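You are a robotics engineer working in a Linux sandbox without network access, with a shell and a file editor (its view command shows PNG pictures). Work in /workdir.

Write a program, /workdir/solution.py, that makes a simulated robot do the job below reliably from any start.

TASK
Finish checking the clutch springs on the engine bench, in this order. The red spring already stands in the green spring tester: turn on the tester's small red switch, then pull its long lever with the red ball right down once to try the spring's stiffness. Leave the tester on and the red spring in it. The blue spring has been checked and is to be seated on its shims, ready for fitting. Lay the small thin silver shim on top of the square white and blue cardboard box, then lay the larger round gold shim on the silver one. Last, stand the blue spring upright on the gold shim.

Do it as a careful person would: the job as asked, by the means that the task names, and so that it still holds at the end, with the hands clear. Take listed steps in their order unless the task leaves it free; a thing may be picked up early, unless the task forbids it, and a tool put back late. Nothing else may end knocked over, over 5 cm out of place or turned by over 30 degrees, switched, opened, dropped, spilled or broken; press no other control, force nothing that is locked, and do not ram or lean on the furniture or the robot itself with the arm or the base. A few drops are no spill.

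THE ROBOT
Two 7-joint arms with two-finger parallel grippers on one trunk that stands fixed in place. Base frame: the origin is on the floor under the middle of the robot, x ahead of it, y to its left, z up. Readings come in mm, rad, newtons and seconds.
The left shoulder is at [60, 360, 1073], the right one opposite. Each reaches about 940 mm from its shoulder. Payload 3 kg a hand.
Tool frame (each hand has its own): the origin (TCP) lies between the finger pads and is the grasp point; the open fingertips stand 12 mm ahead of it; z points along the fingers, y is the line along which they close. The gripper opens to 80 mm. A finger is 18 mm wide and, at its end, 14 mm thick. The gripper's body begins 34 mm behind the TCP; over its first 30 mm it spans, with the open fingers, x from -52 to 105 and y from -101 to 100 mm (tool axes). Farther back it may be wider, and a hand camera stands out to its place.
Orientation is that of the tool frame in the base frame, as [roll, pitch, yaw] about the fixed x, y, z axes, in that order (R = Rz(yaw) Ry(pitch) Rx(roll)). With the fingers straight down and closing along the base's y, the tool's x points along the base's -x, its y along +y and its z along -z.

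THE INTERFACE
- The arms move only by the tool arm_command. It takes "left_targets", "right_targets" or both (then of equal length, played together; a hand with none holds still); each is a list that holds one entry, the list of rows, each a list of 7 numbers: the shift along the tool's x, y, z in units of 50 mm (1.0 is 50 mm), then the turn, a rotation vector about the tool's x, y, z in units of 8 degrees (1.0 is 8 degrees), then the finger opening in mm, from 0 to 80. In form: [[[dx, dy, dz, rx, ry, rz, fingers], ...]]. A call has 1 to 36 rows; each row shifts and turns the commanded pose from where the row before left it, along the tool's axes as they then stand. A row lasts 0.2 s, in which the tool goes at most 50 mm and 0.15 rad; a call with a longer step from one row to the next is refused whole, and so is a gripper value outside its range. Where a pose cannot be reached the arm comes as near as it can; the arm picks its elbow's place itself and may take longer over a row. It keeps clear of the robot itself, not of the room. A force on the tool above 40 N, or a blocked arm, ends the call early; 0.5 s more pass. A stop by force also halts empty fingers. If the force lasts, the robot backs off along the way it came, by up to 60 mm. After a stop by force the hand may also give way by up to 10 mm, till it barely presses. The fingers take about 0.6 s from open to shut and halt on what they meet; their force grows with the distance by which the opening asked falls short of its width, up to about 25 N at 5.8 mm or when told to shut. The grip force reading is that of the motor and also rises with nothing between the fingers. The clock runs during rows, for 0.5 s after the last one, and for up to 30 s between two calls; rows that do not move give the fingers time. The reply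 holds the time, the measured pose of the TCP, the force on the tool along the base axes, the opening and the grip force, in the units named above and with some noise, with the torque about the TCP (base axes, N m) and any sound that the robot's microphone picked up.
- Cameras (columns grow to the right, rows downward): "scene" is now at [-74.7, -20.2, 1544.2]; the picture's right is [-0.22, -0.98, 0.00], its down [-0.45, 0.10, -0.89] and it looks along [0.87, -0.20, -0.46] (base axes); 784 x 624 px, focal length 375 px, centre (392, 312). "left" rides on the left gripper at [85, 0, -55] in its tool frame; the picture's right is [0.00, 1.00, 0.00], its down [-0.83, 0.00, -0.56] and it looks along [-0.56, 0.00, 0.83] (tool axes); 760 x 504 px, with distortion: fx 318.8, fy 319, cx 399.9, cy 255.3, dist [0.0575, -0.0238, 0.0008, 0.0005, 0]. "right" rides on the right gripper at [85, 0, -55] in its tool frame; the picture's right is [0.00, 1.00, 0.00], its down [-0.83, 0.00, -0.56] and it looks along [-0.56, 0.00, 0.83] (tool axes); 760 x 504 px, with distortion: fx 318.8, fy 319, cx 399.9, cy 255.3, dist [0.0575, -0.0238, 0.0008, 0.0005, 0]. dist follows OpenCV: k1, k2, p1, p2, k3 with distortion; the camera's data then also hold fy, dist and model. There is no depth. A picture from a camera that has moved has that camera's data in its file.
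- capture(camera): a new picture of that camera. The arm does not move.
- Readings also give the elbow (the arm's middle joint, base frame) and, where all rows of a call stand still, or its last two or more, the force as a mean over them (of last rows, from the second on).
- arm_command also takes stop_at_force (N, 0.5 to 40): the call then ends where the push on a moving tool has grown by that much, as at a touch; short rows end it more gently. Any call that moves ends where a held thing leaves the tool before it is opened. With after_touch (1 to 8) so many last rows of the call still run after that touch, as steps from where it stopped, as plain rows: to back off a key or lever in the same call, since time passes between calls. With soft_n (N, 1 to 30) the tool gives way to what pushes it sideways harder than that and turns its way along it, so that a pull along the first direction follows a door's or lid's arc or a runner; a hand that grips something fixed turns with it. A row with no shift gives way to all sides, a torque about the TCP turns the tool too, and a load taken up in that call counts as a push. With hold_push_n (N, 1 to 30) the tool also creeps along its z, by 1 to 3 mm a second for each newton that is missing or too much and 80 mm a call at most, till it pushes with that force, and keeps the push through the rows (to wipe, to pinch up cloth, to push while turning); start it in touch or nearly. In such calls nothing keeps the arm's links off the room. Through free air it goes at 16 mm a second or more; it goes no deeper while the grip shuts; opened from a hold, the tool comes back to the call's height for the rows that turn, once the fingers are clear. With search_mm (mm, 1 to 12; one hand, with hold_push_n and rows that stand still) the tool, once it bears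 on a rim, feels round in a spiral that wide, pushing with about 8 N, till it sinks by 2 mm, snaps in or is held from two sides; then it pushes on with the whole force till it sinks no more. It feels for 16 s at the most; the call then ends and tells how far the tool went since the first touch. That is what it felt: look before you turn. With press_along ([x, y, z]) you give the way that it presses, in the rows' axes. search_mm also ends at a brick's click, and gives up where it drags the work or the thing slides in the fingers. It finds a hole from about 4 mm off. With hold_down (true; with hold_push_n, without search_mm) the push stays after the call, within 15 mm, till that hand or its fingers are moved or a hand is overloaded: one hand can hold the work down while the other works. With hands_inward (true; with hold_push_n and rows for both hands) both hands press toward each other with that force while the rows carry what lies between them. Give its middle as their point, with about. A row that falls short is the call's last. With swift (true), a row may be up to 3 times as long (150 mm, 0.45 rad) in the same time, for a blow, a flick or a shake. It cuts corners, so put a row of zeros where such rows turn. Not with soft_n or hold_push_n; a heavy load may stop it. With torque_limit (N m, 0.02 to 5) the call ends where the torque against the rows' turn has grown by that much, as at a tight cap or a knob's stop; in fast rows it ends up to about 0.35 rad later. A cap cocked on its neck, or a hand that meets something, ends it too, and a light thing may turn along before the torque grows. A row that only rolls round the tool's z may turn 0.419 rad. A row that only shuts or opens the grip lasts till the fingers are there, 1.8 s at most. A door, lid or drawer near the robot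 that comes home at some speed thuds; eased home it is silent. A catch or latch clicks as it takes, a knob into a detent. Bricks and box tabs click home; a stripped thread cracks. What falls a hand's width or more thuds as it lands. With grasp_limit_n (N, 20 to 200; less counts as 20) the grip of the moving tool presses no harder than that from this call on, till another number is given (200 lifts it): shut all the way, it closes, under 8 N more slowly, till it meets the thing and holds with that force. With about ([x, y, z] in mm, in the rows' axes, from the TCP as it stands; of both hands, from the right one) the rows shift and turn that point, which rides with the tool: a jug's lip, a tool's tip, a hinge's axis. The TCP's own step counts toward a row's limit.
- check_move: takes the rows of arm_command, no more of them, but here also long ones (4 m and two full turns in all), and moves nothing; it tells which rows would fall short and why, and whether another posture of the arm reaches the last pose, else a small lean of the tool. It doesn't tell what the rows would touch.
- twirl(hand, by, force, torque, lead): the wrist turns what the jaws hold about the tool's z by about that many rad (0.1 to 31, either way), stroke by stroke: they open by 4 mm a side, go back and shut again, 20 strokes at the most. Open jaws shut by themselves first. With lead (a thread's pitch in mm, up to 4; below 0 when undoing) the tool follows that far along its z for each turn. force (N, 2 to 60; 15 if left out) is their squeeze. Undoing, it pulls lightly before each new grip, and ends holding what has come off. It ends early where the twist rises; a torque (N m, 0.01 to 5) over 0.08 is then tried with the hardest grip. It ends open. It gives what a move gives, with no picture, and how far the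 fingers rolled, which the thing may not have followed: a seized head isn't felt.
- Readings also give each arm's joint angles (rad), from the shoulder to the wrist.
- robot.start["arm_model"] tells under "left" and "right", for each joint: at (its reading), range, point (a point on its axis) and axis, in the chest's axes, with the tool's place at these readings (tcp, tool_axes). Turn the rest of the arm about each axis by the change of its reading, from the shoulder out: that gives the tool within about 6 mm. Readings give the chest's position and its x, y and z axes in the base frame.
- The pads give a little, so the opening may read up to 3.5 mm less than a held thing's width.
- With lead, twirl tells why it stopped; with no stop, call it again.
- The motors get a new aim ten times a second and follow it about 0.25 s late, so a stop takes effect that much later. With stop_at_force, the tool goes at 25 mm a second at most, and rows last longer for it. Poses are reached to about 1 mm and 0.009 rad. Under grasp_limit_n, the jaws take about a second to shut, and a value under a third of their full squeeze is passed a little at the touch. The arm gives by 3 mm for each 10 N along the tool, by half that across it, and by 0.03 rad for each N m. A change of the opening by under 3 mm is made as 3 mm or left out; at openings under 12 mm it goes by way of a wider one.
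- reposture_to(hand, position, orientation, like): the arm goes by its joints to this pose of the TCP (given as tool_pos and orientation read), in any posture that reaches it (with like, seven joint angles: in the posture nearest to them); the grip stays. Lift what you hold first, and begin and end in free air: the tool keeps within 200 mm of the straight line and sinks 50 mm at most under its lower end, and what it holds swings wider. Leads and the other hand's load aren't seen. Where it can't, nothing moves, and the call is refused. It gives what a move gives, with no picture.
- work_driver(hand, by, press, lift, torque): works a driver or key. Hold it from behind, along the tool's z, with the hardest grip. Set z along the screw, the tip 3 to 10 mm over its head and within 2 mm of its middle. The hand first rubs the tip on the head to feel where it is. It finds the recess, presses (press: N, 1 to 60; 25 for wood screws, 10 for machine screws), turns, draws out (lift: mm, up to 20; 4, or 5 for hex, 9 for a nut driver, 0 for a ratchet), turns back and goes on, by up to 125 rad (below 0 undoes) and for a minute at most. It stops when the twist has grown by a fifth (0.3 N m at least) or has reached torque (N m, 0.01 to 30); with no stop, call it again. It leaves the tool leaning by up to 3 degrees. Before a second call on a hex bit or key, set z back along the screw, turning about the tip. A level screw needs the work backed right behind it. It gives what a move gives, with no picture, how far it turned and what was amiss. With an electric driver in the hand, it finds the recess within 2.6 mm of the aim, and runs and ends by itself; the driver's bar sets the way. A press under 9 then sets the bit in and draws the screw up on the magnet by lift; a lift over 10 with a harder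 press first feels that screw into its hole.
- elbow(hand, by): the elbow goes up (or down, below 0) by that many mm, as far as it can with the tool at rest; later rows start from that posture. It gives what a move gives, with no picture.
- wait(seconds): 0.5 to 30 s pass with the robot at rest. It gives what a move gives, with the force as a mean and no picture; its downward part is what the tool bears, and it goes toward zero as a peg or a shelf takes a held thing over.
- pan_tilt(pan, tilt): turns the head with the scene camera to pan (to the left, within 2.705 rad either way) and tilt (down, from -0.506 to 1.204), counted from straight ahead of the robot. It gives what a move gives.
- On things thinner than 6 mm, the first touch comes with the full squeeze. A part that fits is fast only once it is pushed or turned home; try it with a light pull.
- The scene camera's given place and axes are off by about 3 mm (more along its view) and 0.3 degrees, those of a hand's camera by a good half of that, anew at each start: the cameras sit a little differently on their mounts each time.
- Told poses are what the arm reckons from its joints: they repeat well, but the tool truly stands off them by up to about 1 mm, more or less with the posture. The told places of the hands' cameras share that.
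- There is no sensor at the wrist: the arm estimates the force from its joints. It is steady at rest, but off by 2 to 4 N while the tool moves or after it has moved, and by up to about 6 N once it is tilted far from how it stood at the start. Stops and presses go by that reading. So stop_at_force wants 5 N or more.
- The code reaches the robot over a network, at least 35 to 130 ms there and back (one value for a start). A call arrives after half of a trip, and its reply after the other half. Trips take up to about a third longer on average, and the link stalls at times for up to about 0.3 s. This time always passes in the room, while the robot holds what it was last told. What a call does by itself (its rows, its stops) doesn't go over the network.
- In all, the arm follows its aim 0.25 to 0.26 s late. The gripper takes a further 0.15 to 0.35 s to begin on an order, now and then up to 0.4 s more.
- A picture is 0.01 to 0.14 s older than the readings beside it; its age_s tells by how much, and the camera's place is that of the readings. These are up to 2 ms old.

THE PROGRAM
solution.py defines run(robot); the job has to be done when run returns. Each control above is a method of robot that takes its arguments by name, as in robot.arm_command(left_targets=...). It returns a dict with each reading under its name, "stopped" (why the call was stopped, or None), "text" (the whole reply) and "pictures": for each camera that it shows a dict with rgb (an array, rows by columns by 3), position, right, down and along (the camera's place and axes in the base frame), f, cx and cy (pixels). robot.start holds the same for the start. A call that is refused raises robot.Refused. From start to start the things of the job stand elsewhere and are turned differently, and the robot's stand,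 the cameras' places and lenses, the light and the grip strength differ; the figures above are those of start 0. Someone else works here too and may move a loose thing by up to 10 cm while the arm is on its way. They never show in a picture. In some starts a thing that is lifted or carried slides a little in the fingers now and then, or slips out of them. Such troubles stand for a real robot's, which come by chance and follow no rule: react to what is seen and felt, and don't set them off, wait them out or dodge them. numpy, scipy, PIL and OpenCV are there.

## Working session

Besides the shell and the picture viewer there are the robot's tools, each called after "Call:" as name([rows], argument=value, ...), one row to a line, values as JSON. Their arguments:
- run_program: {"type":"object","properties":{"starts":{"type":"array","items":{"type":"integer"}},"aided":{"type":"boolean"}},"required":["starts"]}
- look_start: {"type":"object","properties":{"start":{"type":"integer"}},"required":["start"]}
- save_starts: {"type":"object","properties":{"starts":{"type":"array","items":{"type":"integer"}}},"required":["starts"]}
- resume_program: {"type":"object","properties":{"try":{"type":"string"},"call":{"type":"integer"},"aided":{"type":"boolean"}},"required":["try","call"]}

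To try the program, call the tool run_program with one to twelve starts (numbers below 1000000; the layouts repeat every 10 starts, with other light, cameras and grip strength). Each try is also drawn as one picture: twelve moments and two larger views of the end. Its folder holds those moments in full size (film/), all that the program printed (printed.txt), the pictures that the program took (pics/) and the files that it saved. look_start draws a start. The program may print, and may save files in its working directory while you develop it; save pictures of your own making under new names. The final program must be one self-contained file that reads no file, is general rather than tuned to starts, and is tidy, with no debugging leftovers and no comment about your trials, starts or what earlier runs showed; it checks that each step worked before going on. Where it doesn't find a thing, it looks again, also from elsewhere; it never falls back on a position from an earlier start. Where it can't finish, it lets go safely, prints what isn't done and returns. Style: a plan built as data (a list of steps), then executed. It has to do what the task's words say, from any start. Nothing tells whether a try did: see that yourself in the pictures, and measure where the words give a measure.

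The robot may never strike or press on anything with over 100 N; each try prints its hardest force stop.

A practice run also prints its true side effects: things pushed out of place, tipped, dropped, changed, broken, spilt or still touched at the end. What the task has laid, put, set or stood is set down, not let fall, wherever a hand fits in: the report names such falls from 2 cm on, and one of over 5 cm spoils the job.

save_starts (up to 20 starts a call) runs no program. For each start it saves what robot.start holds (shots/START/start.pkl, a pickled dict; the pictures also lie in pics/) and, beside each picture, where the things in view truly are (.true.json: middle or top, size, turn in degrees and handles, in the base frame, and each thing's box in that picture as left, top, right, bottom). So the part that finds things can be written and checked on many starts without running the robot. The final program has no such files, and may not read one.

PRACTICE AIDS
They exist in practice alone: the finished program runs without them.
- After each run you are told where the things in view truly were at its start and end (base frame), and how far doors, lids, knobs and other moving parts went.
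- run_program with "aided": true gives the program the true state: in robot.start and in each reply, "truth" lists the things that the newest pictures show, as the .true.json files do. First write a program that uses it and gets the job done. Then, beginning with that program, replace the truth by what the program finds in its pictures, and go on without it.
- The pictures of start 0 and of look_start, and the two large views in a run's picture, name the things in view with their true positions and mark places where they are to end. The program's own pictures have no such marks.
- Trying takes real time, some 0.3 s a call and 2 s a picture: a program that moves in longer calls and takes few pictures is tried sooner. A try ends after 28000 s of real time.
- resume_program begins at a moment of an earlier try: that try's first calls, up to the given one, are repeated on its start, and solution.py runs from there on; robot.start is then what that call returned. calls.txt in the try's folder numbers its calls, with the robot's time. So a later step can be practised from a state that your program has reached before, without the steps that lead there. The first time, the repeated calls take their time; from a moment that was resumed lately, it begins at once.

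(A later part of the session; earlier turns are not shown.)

Call:
run_program(starts=[320,321,322,323,324,325,326,327,328,329])

```text
start 320: the program ran to its end; ended at 248 s after 141 calls; force stops 0; side effects: none; picture: runs/047_start320/film.png
truly, at the start (base frame, mm): spring tester switch middle [718.0, -220.0, 902.0], turned to 0.0 degrees (shut 0.0, open 90.0); spring tester lever middle [822.0, -215.0, 1183.0], turned to -0.0 degrees (shut 0.0, open 80.0); 2.00 mm valve shim middle [636.0, 173.0, 881.0], turned -163.0 degrees; clutch kit box middle [691.0, -5.0, 905.0], turned 118.0 degrees; ride height shim middle [533.0, -55.0, 883.0], turned 40.0 degrees; clutch spring middle [513.0, -182.0, 892.0], turned -101.0 degrees
truly, at the end (base frame, mm): spring tester switch middle [718.0, -220.0, 902.0], turned to 90.0 degrees (shut 0.0, open 90.0); spring tester lever middle [822.0, -215.0, 1183.0], turned to -0.0 degrees (shut 0.0, open 80.0); clutch kit box middle [691.0, -5.0, 905.0], turned 118.0 degrees; ride height shim middle [690.0, -8.0, 935.0], turned -9.0 degrees; clutch spring middle [692.0, -9.0, 950.0], turned -120.0 degrees; cylinder head middle [583.0, -520.0, 925.0], turned 98.0 degrees; job card pad middle [550.0, 436.0, 884.0], turned -94.0 degrees
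truly, parts that move: spring tester switch turns from 0 (shut) to 90 (open) degrees: 0 at the start, 0 to 90 on the way, 90 at the end; spring tester lever turns from 0 (shut) to 80 (open) degrees: -0 at the start, -0 to 73.1 on the way, -0 at the end; upper coils slides from 0 (shut) to 14 (open) mm: -0 at the start, -0 to 14 on the way, -0 at the end; spring tester ram slides from 0 (shut) to 55 (open) mm: -0 at the start, -0 to 50.3 on the way, -0 at the end; keys drawer slides from 0 (shut) to 377 (open) mm: 0 at the start, 0 to 0 on the way, 0 at the end; spanners drawer slides from 0 (shut) to 377 (open) mm: 0 at the start, 0 to 0 on the way, 0 at the end; 2.55 drawer slides from 0 (shut) to 115 (open) mm: -0 at the start, -0 to -0 on the way, -0 at the end; 2.25 drawer slides from 0 (shut) to 115 (open) mm: -0 at the start, -0 to -0 on the way, -0 at the end
Trying again: the fingers did not close squarely on the silver shim
Trying again: the fingers did not close squarely on the blue spring
The job is done.

start 321: the program ran to its end; ended at 321 s after 184 calls; force stops 0; side effects: none; picture: runs/047_start321/film.png
truly, at the start (base frame, mm): spring tester switch middle [718.0, -170.0, 902.0], turned to 0.0 degrees (shut 0.0, open 90.0); spring tester lever middle [822.0, -165.0, 1183.0], turned to -0.0 degrees (shut 0.0, open 80.0); 2.00 mm valve shim middle [660.0, -137.0, 881.0], turned -149.0 degrees; clutch kit box middle [685.0, 92.0, 905.0], turned -132.0 degrees; ride height shim middle [482.0, 155.0, 883.0], turned -77.0 degrees; clutch spring middle [475.0, -101.0, 892.0], turned -7.0 degrees
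truly, at the end (base frame, mm): spring tester switch middle [718.0, -170.0, 902.0], turned to 90.0 degrees (shut 0.0, open 90.0); spring tester lever middle [822.0, -165.0, 1183.0], turned to -0.0 degrees (shut 0.0, open 80.0); clutch kit box middle [685.0, 92.0, 905.0], turned -132.0 degrees; ride height shim middle [686.0, 92.0, 935.0], turned -56.0 degrees; clutch spring middle [688.0, 91.0, 950.0], turned 67.0 degrees; cylinder head middle [583.0, -469.0, 925.0], turned 98.0 degrees; job card pad middle [526.0, 520.0, 884.0], turned -94.0 degrees
truly, parts that move: spring tester switch turns from 0 (shut) to 90 (open) degrees: 0 at the start, 0 to 90 on the way, 90 at the end; spring tester lever turns from 0 (shut) to 80 (open) degrees: -0 at the start, -0 to 73.1 on the way, -0 at the end; upper coils slides from 0 (shut) to 14 (open) mm: -0 at the start, -0 to 14 on the way, -0 at the end; spring tester ram slides from 0 (shut) to 55 (open) mm: -0 at the start, -0 to 50.2 on the way, -0 at the end; keys drawer slides from 0 (shut) to 377 (open) mm: 0 at the start, 0 to 0 on the way, 0 at the end; spanners drawer slides from 0 (shut) to 377 (open) mm: 0 at the start, 0 to 0 on the way, 0 at the end; 2.55 drawer slides from 0 (shut) to 115 (open) mm: -0 at the start, -0 to -0 on the way, -0 at the end; 2.25 drawer slides from 0 (shut) to 115 (open) mm: -0 at the start, -0 to -0 on the way, -0 at the end
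Trying again: stopped in row 7 (left hand): the held thing left the tool; the commanded pose is now the measured one
Trying again: something is in the way beside the gold shim
Trying again: stopped in row 4 (left hand): the held thing left the tool; the commanded pose is now the measured one
Trying again: the spring has slid in the fingers
Trying again: the fingers did not close squarely on the blue spring
The job is done.

start 322: the program ran to its end; ended at 254 s after 151 calls; force stops 1, the hardest at 40 N; side effects: none; picture: runs/047_start322/film.png
truly, at the start (base frame, mm): spring tester switch middle [768.0, -170.0, 902.0], turned to 0.0 degrees (shut 0.0, open 90.0); spring tester lever middle [872.0, -165.0, 1183.0], turned to -0.0 degrees (shut 0.0, open 80.0); 2.00 mm valve shim middle [642.0, 123.0, 881.0], turned 145.0 degrees; clutch kit box middle [786.0, 119.0, 905.0], turned -158.0 degrees; ride height shim middle [680.0, 421.0, 883.0], turned 107.0 degrees; clutch spring middle [530.0, -69.0, 892.0], turned -10.0 degrees
truly, at the end (base frame, mm): spring tester switch middle [768.0, -170.0, 902.0], turned to 90.0 degrees (shut 0.0, open 90.0); spring tester lever middle [872.0, -165.0, 1183.0], turned to -0.0 degrees (shut 0.0, open 80.0); clutch kit box middle [786.0, 119.0, 905.0], turned -158.0 degrees; ride height shim middle [787.0, 118.0, 935.0], turned 77.0 degrees; clutch spring middle [789.0, 116.0, 950.0], turned -19.0 degrees; cylinder head middle [633.0, -470.0, 925.0], turned 98.0 degrees; job card pad middle [600.0, 560.0, 884.0], turned -94.0 degrees
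truly, parts that move: spring tester switch turns from 0 (shut) to 90 (open) degrees: 0 at the start, 0 to 90 on the way, 90 at the end; spring tester lever turns from 0 (shut) to 80 (open) degrees: -0 at the start, -0 to 73 on the way, -0 at the end; upper coils slides from 0 (shut) to 14 (open) mm: -0 at the start, -0 to 14 on the way, -0 at the end; spring tester ram slides from 0 (shut) to 55 (open) mm: -0 at the start, -0 to 50.2 on the way, -0 at the end; keys drawer slides from 0 (shut) to 377 (open) mm: 0 at the start, 0 to 0 on the way, 0 at the end; spanners drawer slides from 0 (shut) to 377 (open) mm: 0 at the start, 0 to 0 on the way, 0 at the end; 2.55 drawer slides from 0 (shut) to 115 (open) mm: -0 at the start, -0 to -0 on the way, -0 at the end; 2.25 drawer slides from 0 (shut) to 115 (open) mm: -0 at the start, -0 to -0 on the way, -0 at the end
Trying again: stopped in row 1 (left hand): the held thing left the tool; the commanded pose is now the measured one
Trying again: stopped in row 6 (left hand): the held thing left the tool; the commanded pose is now the measured one
The job is done.

start 323: the program ran to its end; ended at 213 s after 120 calls; force stops 0; side effects: none; picture: runs/047_start323/film.png
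truly, at the start (base frame, mm): spring tester switch middle [718.0, -170.0, 902.0], turned to 0.0 degrees (shut 0.0, open 90.0); spring tester lever middle [822.0, -165.0, 1183.0], turned to -0.0 degrees (shut 0.0, open 80.0); 2.00 mm valve shim middle [605.0, 195.0, 881.0], turned 164.0 degrees; clutch kit box middle [752.0, 109.0, 905.0], turned 20.0 degrees; ride height shim middle [646.0, 377.0, 883.0], turned 118.0 degrees; clutch spring middle [587.0, -89.0, 892.0], turned 43.0 degrees
truly, at the end (base frame, mm): spring tester switch middle [718.0, -170.0, 902.0], turned to 90.0 degrees (shut 0.0, open 90.0); spring tester lever middle [822.0, -165.0, 1183.0], turned to -0.0 degrees (shut 0.0, open 80.0); clutch kit box middle [752.0, 109.0, 905.0], turned 20.0 degrees; ride height shim middle [750.0, 110.0, 935.0], turned 96.0 degrees; clutch spring middle [748.0, 110.0, 950.0], turned 70.0 degrees; cylinder head middle [583.0, -469.0, 925.0], turned 98.0 degrees; job card pad middle [550.0, 576.0, 884.0], turned -94.0 degrees
truly, parts that move: spring tester switch turns from 0 (shut) to 90 (open) degrees: 0 at the start, 0 to 90 on the way, 90 at the end; spring tester lever turns from 0 (shut) to 80 (open) degrees: -0 at the start, -0 to 73.1 on the way, -0 at the end; upper coils slides from 0 (shut) to 14 (open) mm: -0 at the start, -0 to 14 on the way, -0 at the end; spring tester ram slides from 0 (shut) to 55 (open) mm: -0 at the start, -0 to 50.2 on the way, -0 at the end; keys drawer slides from 0 (shut) to 377 (open) mm: 0 at the start, 0 to 0 on the way, 0 at the end; spanners drawer slides from 0 (shut) to 377 (open) mm: 0 at the start, 0 to 0 on the way, 0 at the end; 2.55 drawer slides from 0 (shut) to 115 (open) mm: -0 at the start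, -0 to -0 on the way, -0 at the end; 2.25 drawer slides from 0 (shut) to 115 (open) mm: -0 at the start, -0 to -0 on the way, -0 at the end
The job is done.

start 324: the program ran to its end; ended at 245 s after 137 calls; force stops 0; side effects: none; picture: runs/047_start324/film.png
truly, at the start (base frame, mm): spring tester switch middle [718.0, -170.0, 902.0], turned to 0.0 degrees (shut 0.0, open 90.0); spring tester lever middle [822.0, -165.0, 1183.0], turned to -0.0 degrees (shut 0.0, open 80.0); 2.00 mm valve shim middle [613.0, 188.0, 881.0], turned 22.0 degrees; clutch kit box middle [795.0, 71.0, 905.0], turned 104.0 degrees; ride height shim middle [484.0, 99.0, 883.0], turned 21.0 degrees; clutch spring middle [685.0, -94.0, 892.0], turned 55.0 degrees
truly, at the end (base frame, mm): spring tester switch middle [718.0, -170.0, 902.0], turned to 90.0 degrees (shut 0.0, open 90.0); spring tester lever middle [822.0, -165.0, 1183.0], turned to -0.0 degrees (shut 0.0, open 80.0); clutch kit box middle [795.0, 71.0, 905.0], turned 104.0 degrees; ride height shim middle [791.0, 68.0, 935.0], turned 15.0 degrees; clutch spring middle [787.0, 69.0, 950.0], turned 68.0 degrees; cylinder head middle [583.0, -470.0, 925.0], turned 98.0 degrees; job card pad middle [550.0, 479.0, 884.0], turned -94.0 degrees
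truly, parts that move: spring tester switch turns from 0 (shut) to 90 (open) degrees: 0 at the start, 0 to 90 on the way, 90 at the end; spring tester lever turns from 0 (shut) to 80 (open) degrees: -0 at the start, -0 to 73 on the way, -0 at the end; upper coils slides from 0 (shut) to 14 (open) mm: -0 at the start, -0 to 14 on the way, -0 at the end; spring tester ram slides from 0 (shut) to 55 (open) mm: -0 at the start, -0 to 50.2 on the way, -0 at the end; keys drawer slides from 0 (shut) to 377 (open) mm: 0 at the start, 0 to 0 on the way, 0 at the end; spanners drawer slides from 0 (shut) to 377 (open) mm: 0 at the start, 0 to 0 on the way, 0 at the end; 2.55 drawer slides from 0 (shut) to 115 (open) mm: -0 at the start, -0 to -0 on the way, -0 at the end; 2.25 drawer slides from 0 (shut) to 115 (open) mm: -0 at the start, -0 to -0 on the way, -0 at the end
Trying again: the fingers did not close squarely on the blue spring
Trying again: the fingers did not close squarely on the blue spring
The job is done.

start 325: the program ran to its end; ended at 243 s after 133 calls; force stops 0; side effects: none; picture: runs/047_start325/film.png
truly, at the start (base frame, mm): spring tester switch middle [718.0, -120.0, 902.0], turned to 0.0 degrees (shut 0.0, open 90.0); spring tester lever middle [822.0, -115.0, 1183.0], turned to -0.0 degrees (shut 0.0, open 80.0); 2.00 mm valve shim middle [598.0, 126.0, 881.0], turned 13.0 degrees; clutch kit box middle [792.0, 260.0, 905.0], turned -82.0 degrees; ride height shim middle [640.0, 467.0, 883.0], turned -171.0 degrees; clutch spring middle [509.0, 53.0, 892.0], turned -9.0 degrees
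truly, at the end (base frame, mm): spring tester switch middle [718.0, -120.0, 902.0], turned to 90.0 degrees (shut 0.0, open 90.0); spring tester lever middle [822.0, -115.0, 1183.0], turned to -0.0 degrees (shut 0.0, open 80.0); clutch kit box middle [792.0, 260.0, 905.0], turned -82.0 degrees; ride height shim middle [798.0, 261.0, 935.0], turned -77.0 degrees; clutch spring middle [800.0, 262.0, 950.0], turned -8.0 degrees; cylinder head middle [583.0, -420.0, 925.0], turned 98.0 degrees
truly, parts that move: spring tester switch turns from 0 (shut) to 90 (open) degrees: 0 at the start, 0 to 90 on the way, 90 at the end; spring tester lever turns from 0 (shut) to 80 (open) degrees: -0 at the start, -0 to 73.1 on the way, -0 at the end; upper coils slides from 0 (shut) to 14 (open) mm: -0 at the start, -0 to 14 on the way, -0 at the end; spring tester ram slides from 0 (shut) to 55 (open) mm: -0 at the start, -0 to 50.2 on the way, -0 at the end; keys drawer slides from 0 (shut) to 377 (open) mm: 0 at the start, 0 to 0 on the way, 0 at the end; spanners drawer slides from 0 (shut) to 377 (open) mm: 0 at the start, 0 to 0 on the way, 0 at the end; 2.55 drawer slides from 0 (shut) to 115 (open) mm: -0 at the start, -0 to -0 on the way, -0 at the end; 2.25 drawer slides from 0 (shut) to 115 (open) mm: -0 at the start, -0 to -0 on the way, -0 at the end
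Trying again: stopped in row 6 (left hand): the held thing left the tool; the commanded pose is now the measured one
The job is done.

start 326: the program ran to its end; ended at 226 s after 129 calls; force stops 0; side effects: none; picture: runs/047_start326/film.png
truly, at the start (base frame, mm): spring tester switch middle [768.0, -120.0, 902.0], turned to 0.0 degrees (shut 0.0, open 90.0); spring tester lever middle [872.0, -115.0, 1183.0], turned to -0.0 degrees (shut 0.0, open 80.0); 2.00 mm valve shim middle [540.0, 45.0, 881.0], turned 93.0 degrees; clutch kit box middle [730.0, 227.0, 905.0], turned 25.0 degrees; ride height shim middle [589.0, 257.0, 883.0], turned -118.0 degrees; clutch spring middle [598.0, -11.0, 892.0], turned -168.0 degrees
truly, at the end (base frame, mm): spring tester switch middle [768.0, -120.0, 902.0], turned to 90.0 degrees (shut 0.0, open 90.0); spring tester lever middle [872.0, -115.0, 1183.0], turned to -0.0 degrees (shut 0.0, open 80.0); clutch kit box middle [730.0, 227.0, 905.0], turned 25.0 degrees; ride height shim middle [728.0, 227.0, 935.0], turned -132.0 degrees; clutch spring middle [726.0, 227.0, 950.0], turned 169.0 degrees; cylinder head middle [633.0, -420.0, 925.0], turned 98.0 degrees; job card pad middle [600.0, 526.0, 884.0], turned -94.0 degrees
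truly, parts that move: spring tester switch turns from 0 (shut) to 90 (open) degrees: 0 at the start, 0 to 90 on the way, 90 at the end; spring tester lever turns from 0 (shut) to 80 (open) degrees: -0 at the start, -0 to 73.1 on the way, -0 at the end; upper coils slides from 0 (shut) to 14 (open) mm: -0 at the start, -0 to 14 on the way, -0 at the end; spring tester ram slides from 0 (shut) to 55 (open) mm: -0 at the start, -0 to 50.3 on the way, -0 at the end; keys drawer slides from 0 (shut) to 377 (open) mm: 0 at the start, 0 to 0 on the way, 0 at the end; spanners drawer slides from 0 (shut) to 377 (open) mm: 0 at the start, 0 to 0 on the way, 0 at the end; 2.55 drawer slides from 0 (shut) to 115 (open) mm: -0 at the start, -0 to -0 on the way, -0 at the end; 2.25 drawer slides from 0 (shut) to 115 (open) mm: -0 at the start, -0 to -0 on the way, -0 at the end
Trying again: the fingers did not close squarely on the blue spring
The job is done.

start 327: the program ran to its end; ended at 231 s after 127 calls; force stops 0; side effects: none; picture: runs/047_start327/film.png
truly, at the start (base frame, mm): spring tester switch middle [768.0, -170.0, 902.0], turned to 0.0 degrees (shut 0.0, open 90.0); spring tester lever middle [872.0, -165.0, 1183.0], turned to -0.0 degrees (shut 0.0, open 80.0); 2.00 mm valve shim middle [692.0, 130.0, 881.0], turned -15.0 degrees; clutch kit box middle [850.0, 256.0, 905.0], turned 97.0 degrees; ride height shim middle [718.0, 194.0, 883.0], turned 10.0 degrees; clutch spring middle [620.0, -95.0, 892.0], turned -139.0 degrees
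truly, at the end (base frame, mm): spring tester switch middle [768.0, -170.0, 902.0], turned to 90.0 degrees (shut 0.0, open 90.0); spring tester lever middle [872.0, -165.0, 1183.0], turned to -0.0 degrees (shut 0.0, open 80.0); clutch kit box middle [850.0, 256.0, 905.0], turned 97.0 degrees; ride height shim middle [844.0, 253.0, 935.0], turned 1.0 degrees; clutch spring middle [840.0, 254.0, 950.0], turned -98.0 degrees; cylinder head middle [633.0, -469.0, 925.0], turned 98.0 degrees
truly, parts that move: spring tester switch turns from 0 (shut) to 90 (open) degrees: 0 at the start, 0 to 90 on the way, 90 at the end; spring tester lever turns from 0 (shut) to 80 (open) degrees: -0 at the start, -0 to 73 on the way, -0 at the end; upper coils slides from 0 (shut) to 14 (open) mm: -0 at the start, -0 to 14 on the way, -0 at the end; spring tester ram slides from 0 (shut) to 55 (open) mm: -0 at the start, -0 to 50.2 on the way, -0 at the end; keys drawer slides from 0 (shut) to 377 (open) mm: 0 at the start, 0 to 0 on the way, 0 at the end; spanners drawer slides from 0 (shut) to 377 (open) mm: 0 at the start, 0 to 0 on the way, 0 at the end; 2.55 drawer slides from 0 (shut) to 115 (open) mm: -0 at the start, -0 to -0 on the way, -0 at the end; 2.25 drawer slides from 0 (shut) to 115 (open) mm: -0 at the start, -0 to -0 on the way, -0 at the end
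Trying again: the silver shim is no longer where it was
The job is done.

start 328: the program ran to its end; ended at 239 s after 132 calls; force stops 0; side effects: none; picture: runs/047_start328/film.png
truly, at the start (base frame, mm): spring tester switch middle [718.0, -220.0, 902.0], turned to 0.0 degrees (shut 0.0, open 90.0); spring tester lever middle [822.0, -215.0, 1183.0], turned to -0.0 degrees (shut 0.0, open 80.0); 2.00 mm valve shim middle [588.0, 105.0, 881.0], turned -72.0 degrees; clutch kit box middle [781.0, 56.0, 905.0], turned 24.0 degrees; ride height shim middle [658.0, 229.0, 883.0], turned 92.0 degrees; clutch spring middle [654.0, -162.0, 892.0], turned 131.0 degrees
truly, at the end (base frame, mm): spring tester switch middle [718.0, -220.0, 902.0], turned to 90.0 degrees (shut 0.0, open 90.0); spring tester lever middle [822.0, -215.0, 1183.0], turned to -0.0 degrees (shut 0.0, open 80.0); clutch kit box middle [781.0, 56.0, 905.0], turned 24.0 degrees; ride height shim middle [783.0, 56.0, 935.0], turned 81.0 degrees; clutch spring middle [783.0, 56.0, 950.0], turned 157.0 degrees; job card pad middle [506.0, 470.0, 884.0], turned -94.0 degrees; cylinder head middle [583.0, -520.0, 925.0], turned 98.0 degrees
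truly, parts that move: spring tester switch turns from 0 (shut) to 90 (open) degrees: 0 at the start, 0 to 90 on the way, 90 at the end; spring tester lever turns from 0 (shut) to 80 (open) degrees: -0 at the start, -0 to 73 on the way, -0 at the end; upper coils slides from 0 (shut) to 14 (open) mm: -0 at the start, -0 to 14 on the way, -0 at the end; spring tester ram slides from 0 (shut) to 55 (open) mm: -0 at the start, -0 to 50.2 on the way, -0 at the end; keys drawer slides from 0 (shut) to 377 (open) mm: 0 at the start, 0 to 0 on the way, 0 at the end; spanners drawer slides from 0 (shut) to 377 (open) mm: 0 at the start, 0 to 0 on the way, 0 at the end; 2.55 drawer slides from 0 (shut) to 115 (open) mm: -0 at the start, -0 to -0 on the way, -0 at the end; 2.25 drawer slides from 0 (shut) to 115 (open) mm: -0 at the start, -0 to -0 on the way, -0 at the end
Trying again: the fingers did not close squarely on the silver shim
The job is done.

start 329: the program ran to its end; ended at 223 s after 119 calls; force stops 0; side effects: none; picture: runs/047_start329/film.png
truly, at the start (base frame, mm): spring tester switch middle [718.0, -120.0, 902.0], turned to 0.0 degrees (shut 0.0, open 90.0); spring tester lever middle [822.0, -115.0, 1183.0], turned to -0.0 degrees (shut 0.0, open 80.0); 2.00 mm valve shim middle [519.0, 94.0, 881.0], turned 21.0 degrees; clutch kit box middle [752.0, 304.0, 905.0], turned -132.0 degrees; ride height shim middle [622.0, 76.0, 883.0], turned 24.0 degrees; clutch spring middle [645.0, -43.0, 892.0], turned 32.0 degrees
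truly, at the end (base frame, mm): spring tester switch middle [718.0, -120.0, 902.0], turned to 90.0 degrees (shut 0.0, open 90.0); spring tester lever middle [822.0, -115.0, 1183.0], turned to -0.0 degrees (shut 0.0, open 80.0); clutch kit box middle [752.0, 304.0, 905.0], turned -132.0 degrees; ride height shim middle [757.0, 305.0, 935.0], turned 46.0 degrees; clutch spring middle [761.0, 304.0, 950.0], turned 86.0 degrees; cylinder head middle [583.0, -419.0, 925.0], turned 98.0 degrees; job card pad middle [550.0, 601.0, 884.0], turned -94.0 degrees
truly, parts that move: spring tester switch turns from 0 (shut) to 90 (open) degrees: 0 at the start, 0 to 90 on the way, 90 at the end; spring tester lever turns from 0 (shut) to 80 (open) degrees: -0 at the start, -0 to 73 on the way, -0 at the end; upper coils slides from 0 (shut) to 14 (open) mm: -0 at the start, -0 to 14 on the way, -0 at the end; spring tester ram slides from 0 (shut) to 55 (open) mm: -0 at the start, -0 to 50.2 on the way, -0 at the end; keys drawer slides from 0 (shut) to 377 (open) mm: 0 at the start, 0 to 0 on the way, 0 at the end; spanners drawer slides from 0 (shut) to 377 (open) mm: 0 at the start, 0 to 0 on the way, 0 at the end; 2.55 drawer slides from 0 (shut) to 115 (open) mm: -0 at the start, -0 to -0 on the way, -0 at the end; 2.25 drawer slides from 0 (shut) to 115 (open) mm: -0 at the start, -0 to -0 on the way, -0 at the end
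The job is done.
```

```bash
cd /workdir && python3 - <<'E'
import glob,cv2,numpy as np
ims=[]
for s in range(320,330):
    f=sorted(glob.glob(f'runs/047_start{s}/pics/*_left.png'))[-1]
    im=cv2.imread(f)[130:400,265:535].copy(); cv2.putText(im,str(s),(5,20),0,0.6,(255,0,255),2); ims.append(im)
cv2.imwrite('v/a.png',np.vstack([np.hstack(ims[:5]),np.hstack(ims[5:])]))
rows=[]
for s in (321,322,325):
    fs=sorted(glob.glob(f'runs/047_start{s}/pics/*_left.png'))[4:]
    t=[]
    for f in fs:
        im=cv2.resize(cv2.imread(f)[100:504,200:600],(130,130),interpolation=cv2.INTER_AREA); cv2.putText(im,f'{s} '+f[-12:-9],(2,12),0,0.4,(255,0,255),1); t.append(im)
    while len(t)%10: t.append(t[0]*0)
    rows+= [np.hstack(t[i:i+10]) for i in range(0,len(t),10)]
cv2.imwrite('v/b.png',np.vstack(rows))
E
sed -n 26,50p runs/047_start322/calls.txt | awk '{printf "%s:%s%s ", $1,$2,($4=="capture"?"c":"")}'; echo; cmp solution.py good_047.py && cmp solution.py runs/047_start329/solution.py && echo same
```

```text
26:55.9 27:59.3 28:60.2 29:61.1 30:62.1 31:63.0 32:64.0 33:64.9 34:65.9 35:66.8 36:67.7 37:68.7 38:69.6 39:70.6 40:71.5 41:72.5 42:73.4 43:74.4 44:75.5 45:83.3 46:85.0 47:91.1 48:93.0 49:94.0 50:94.0c 
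same
```

View /workdir/v/a.png

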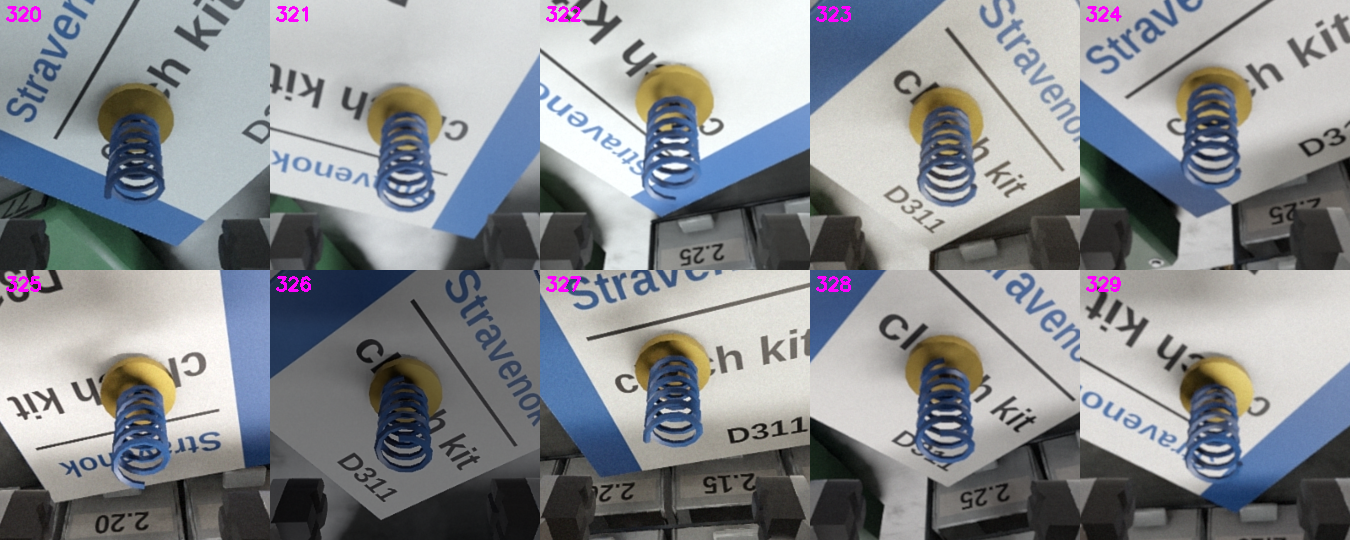

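View /workdir/v/b.png

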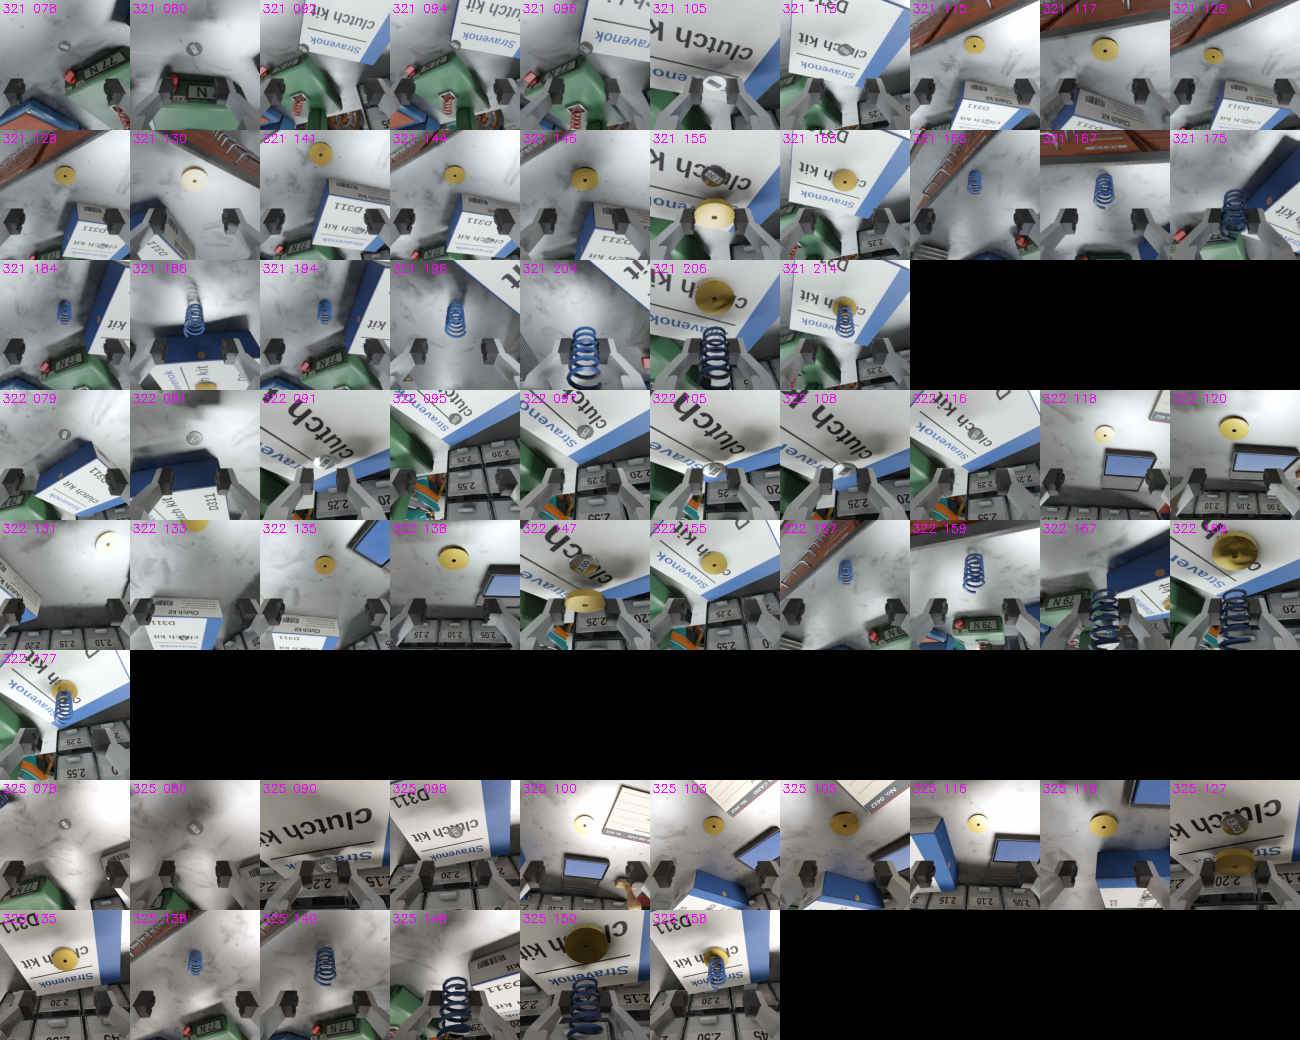

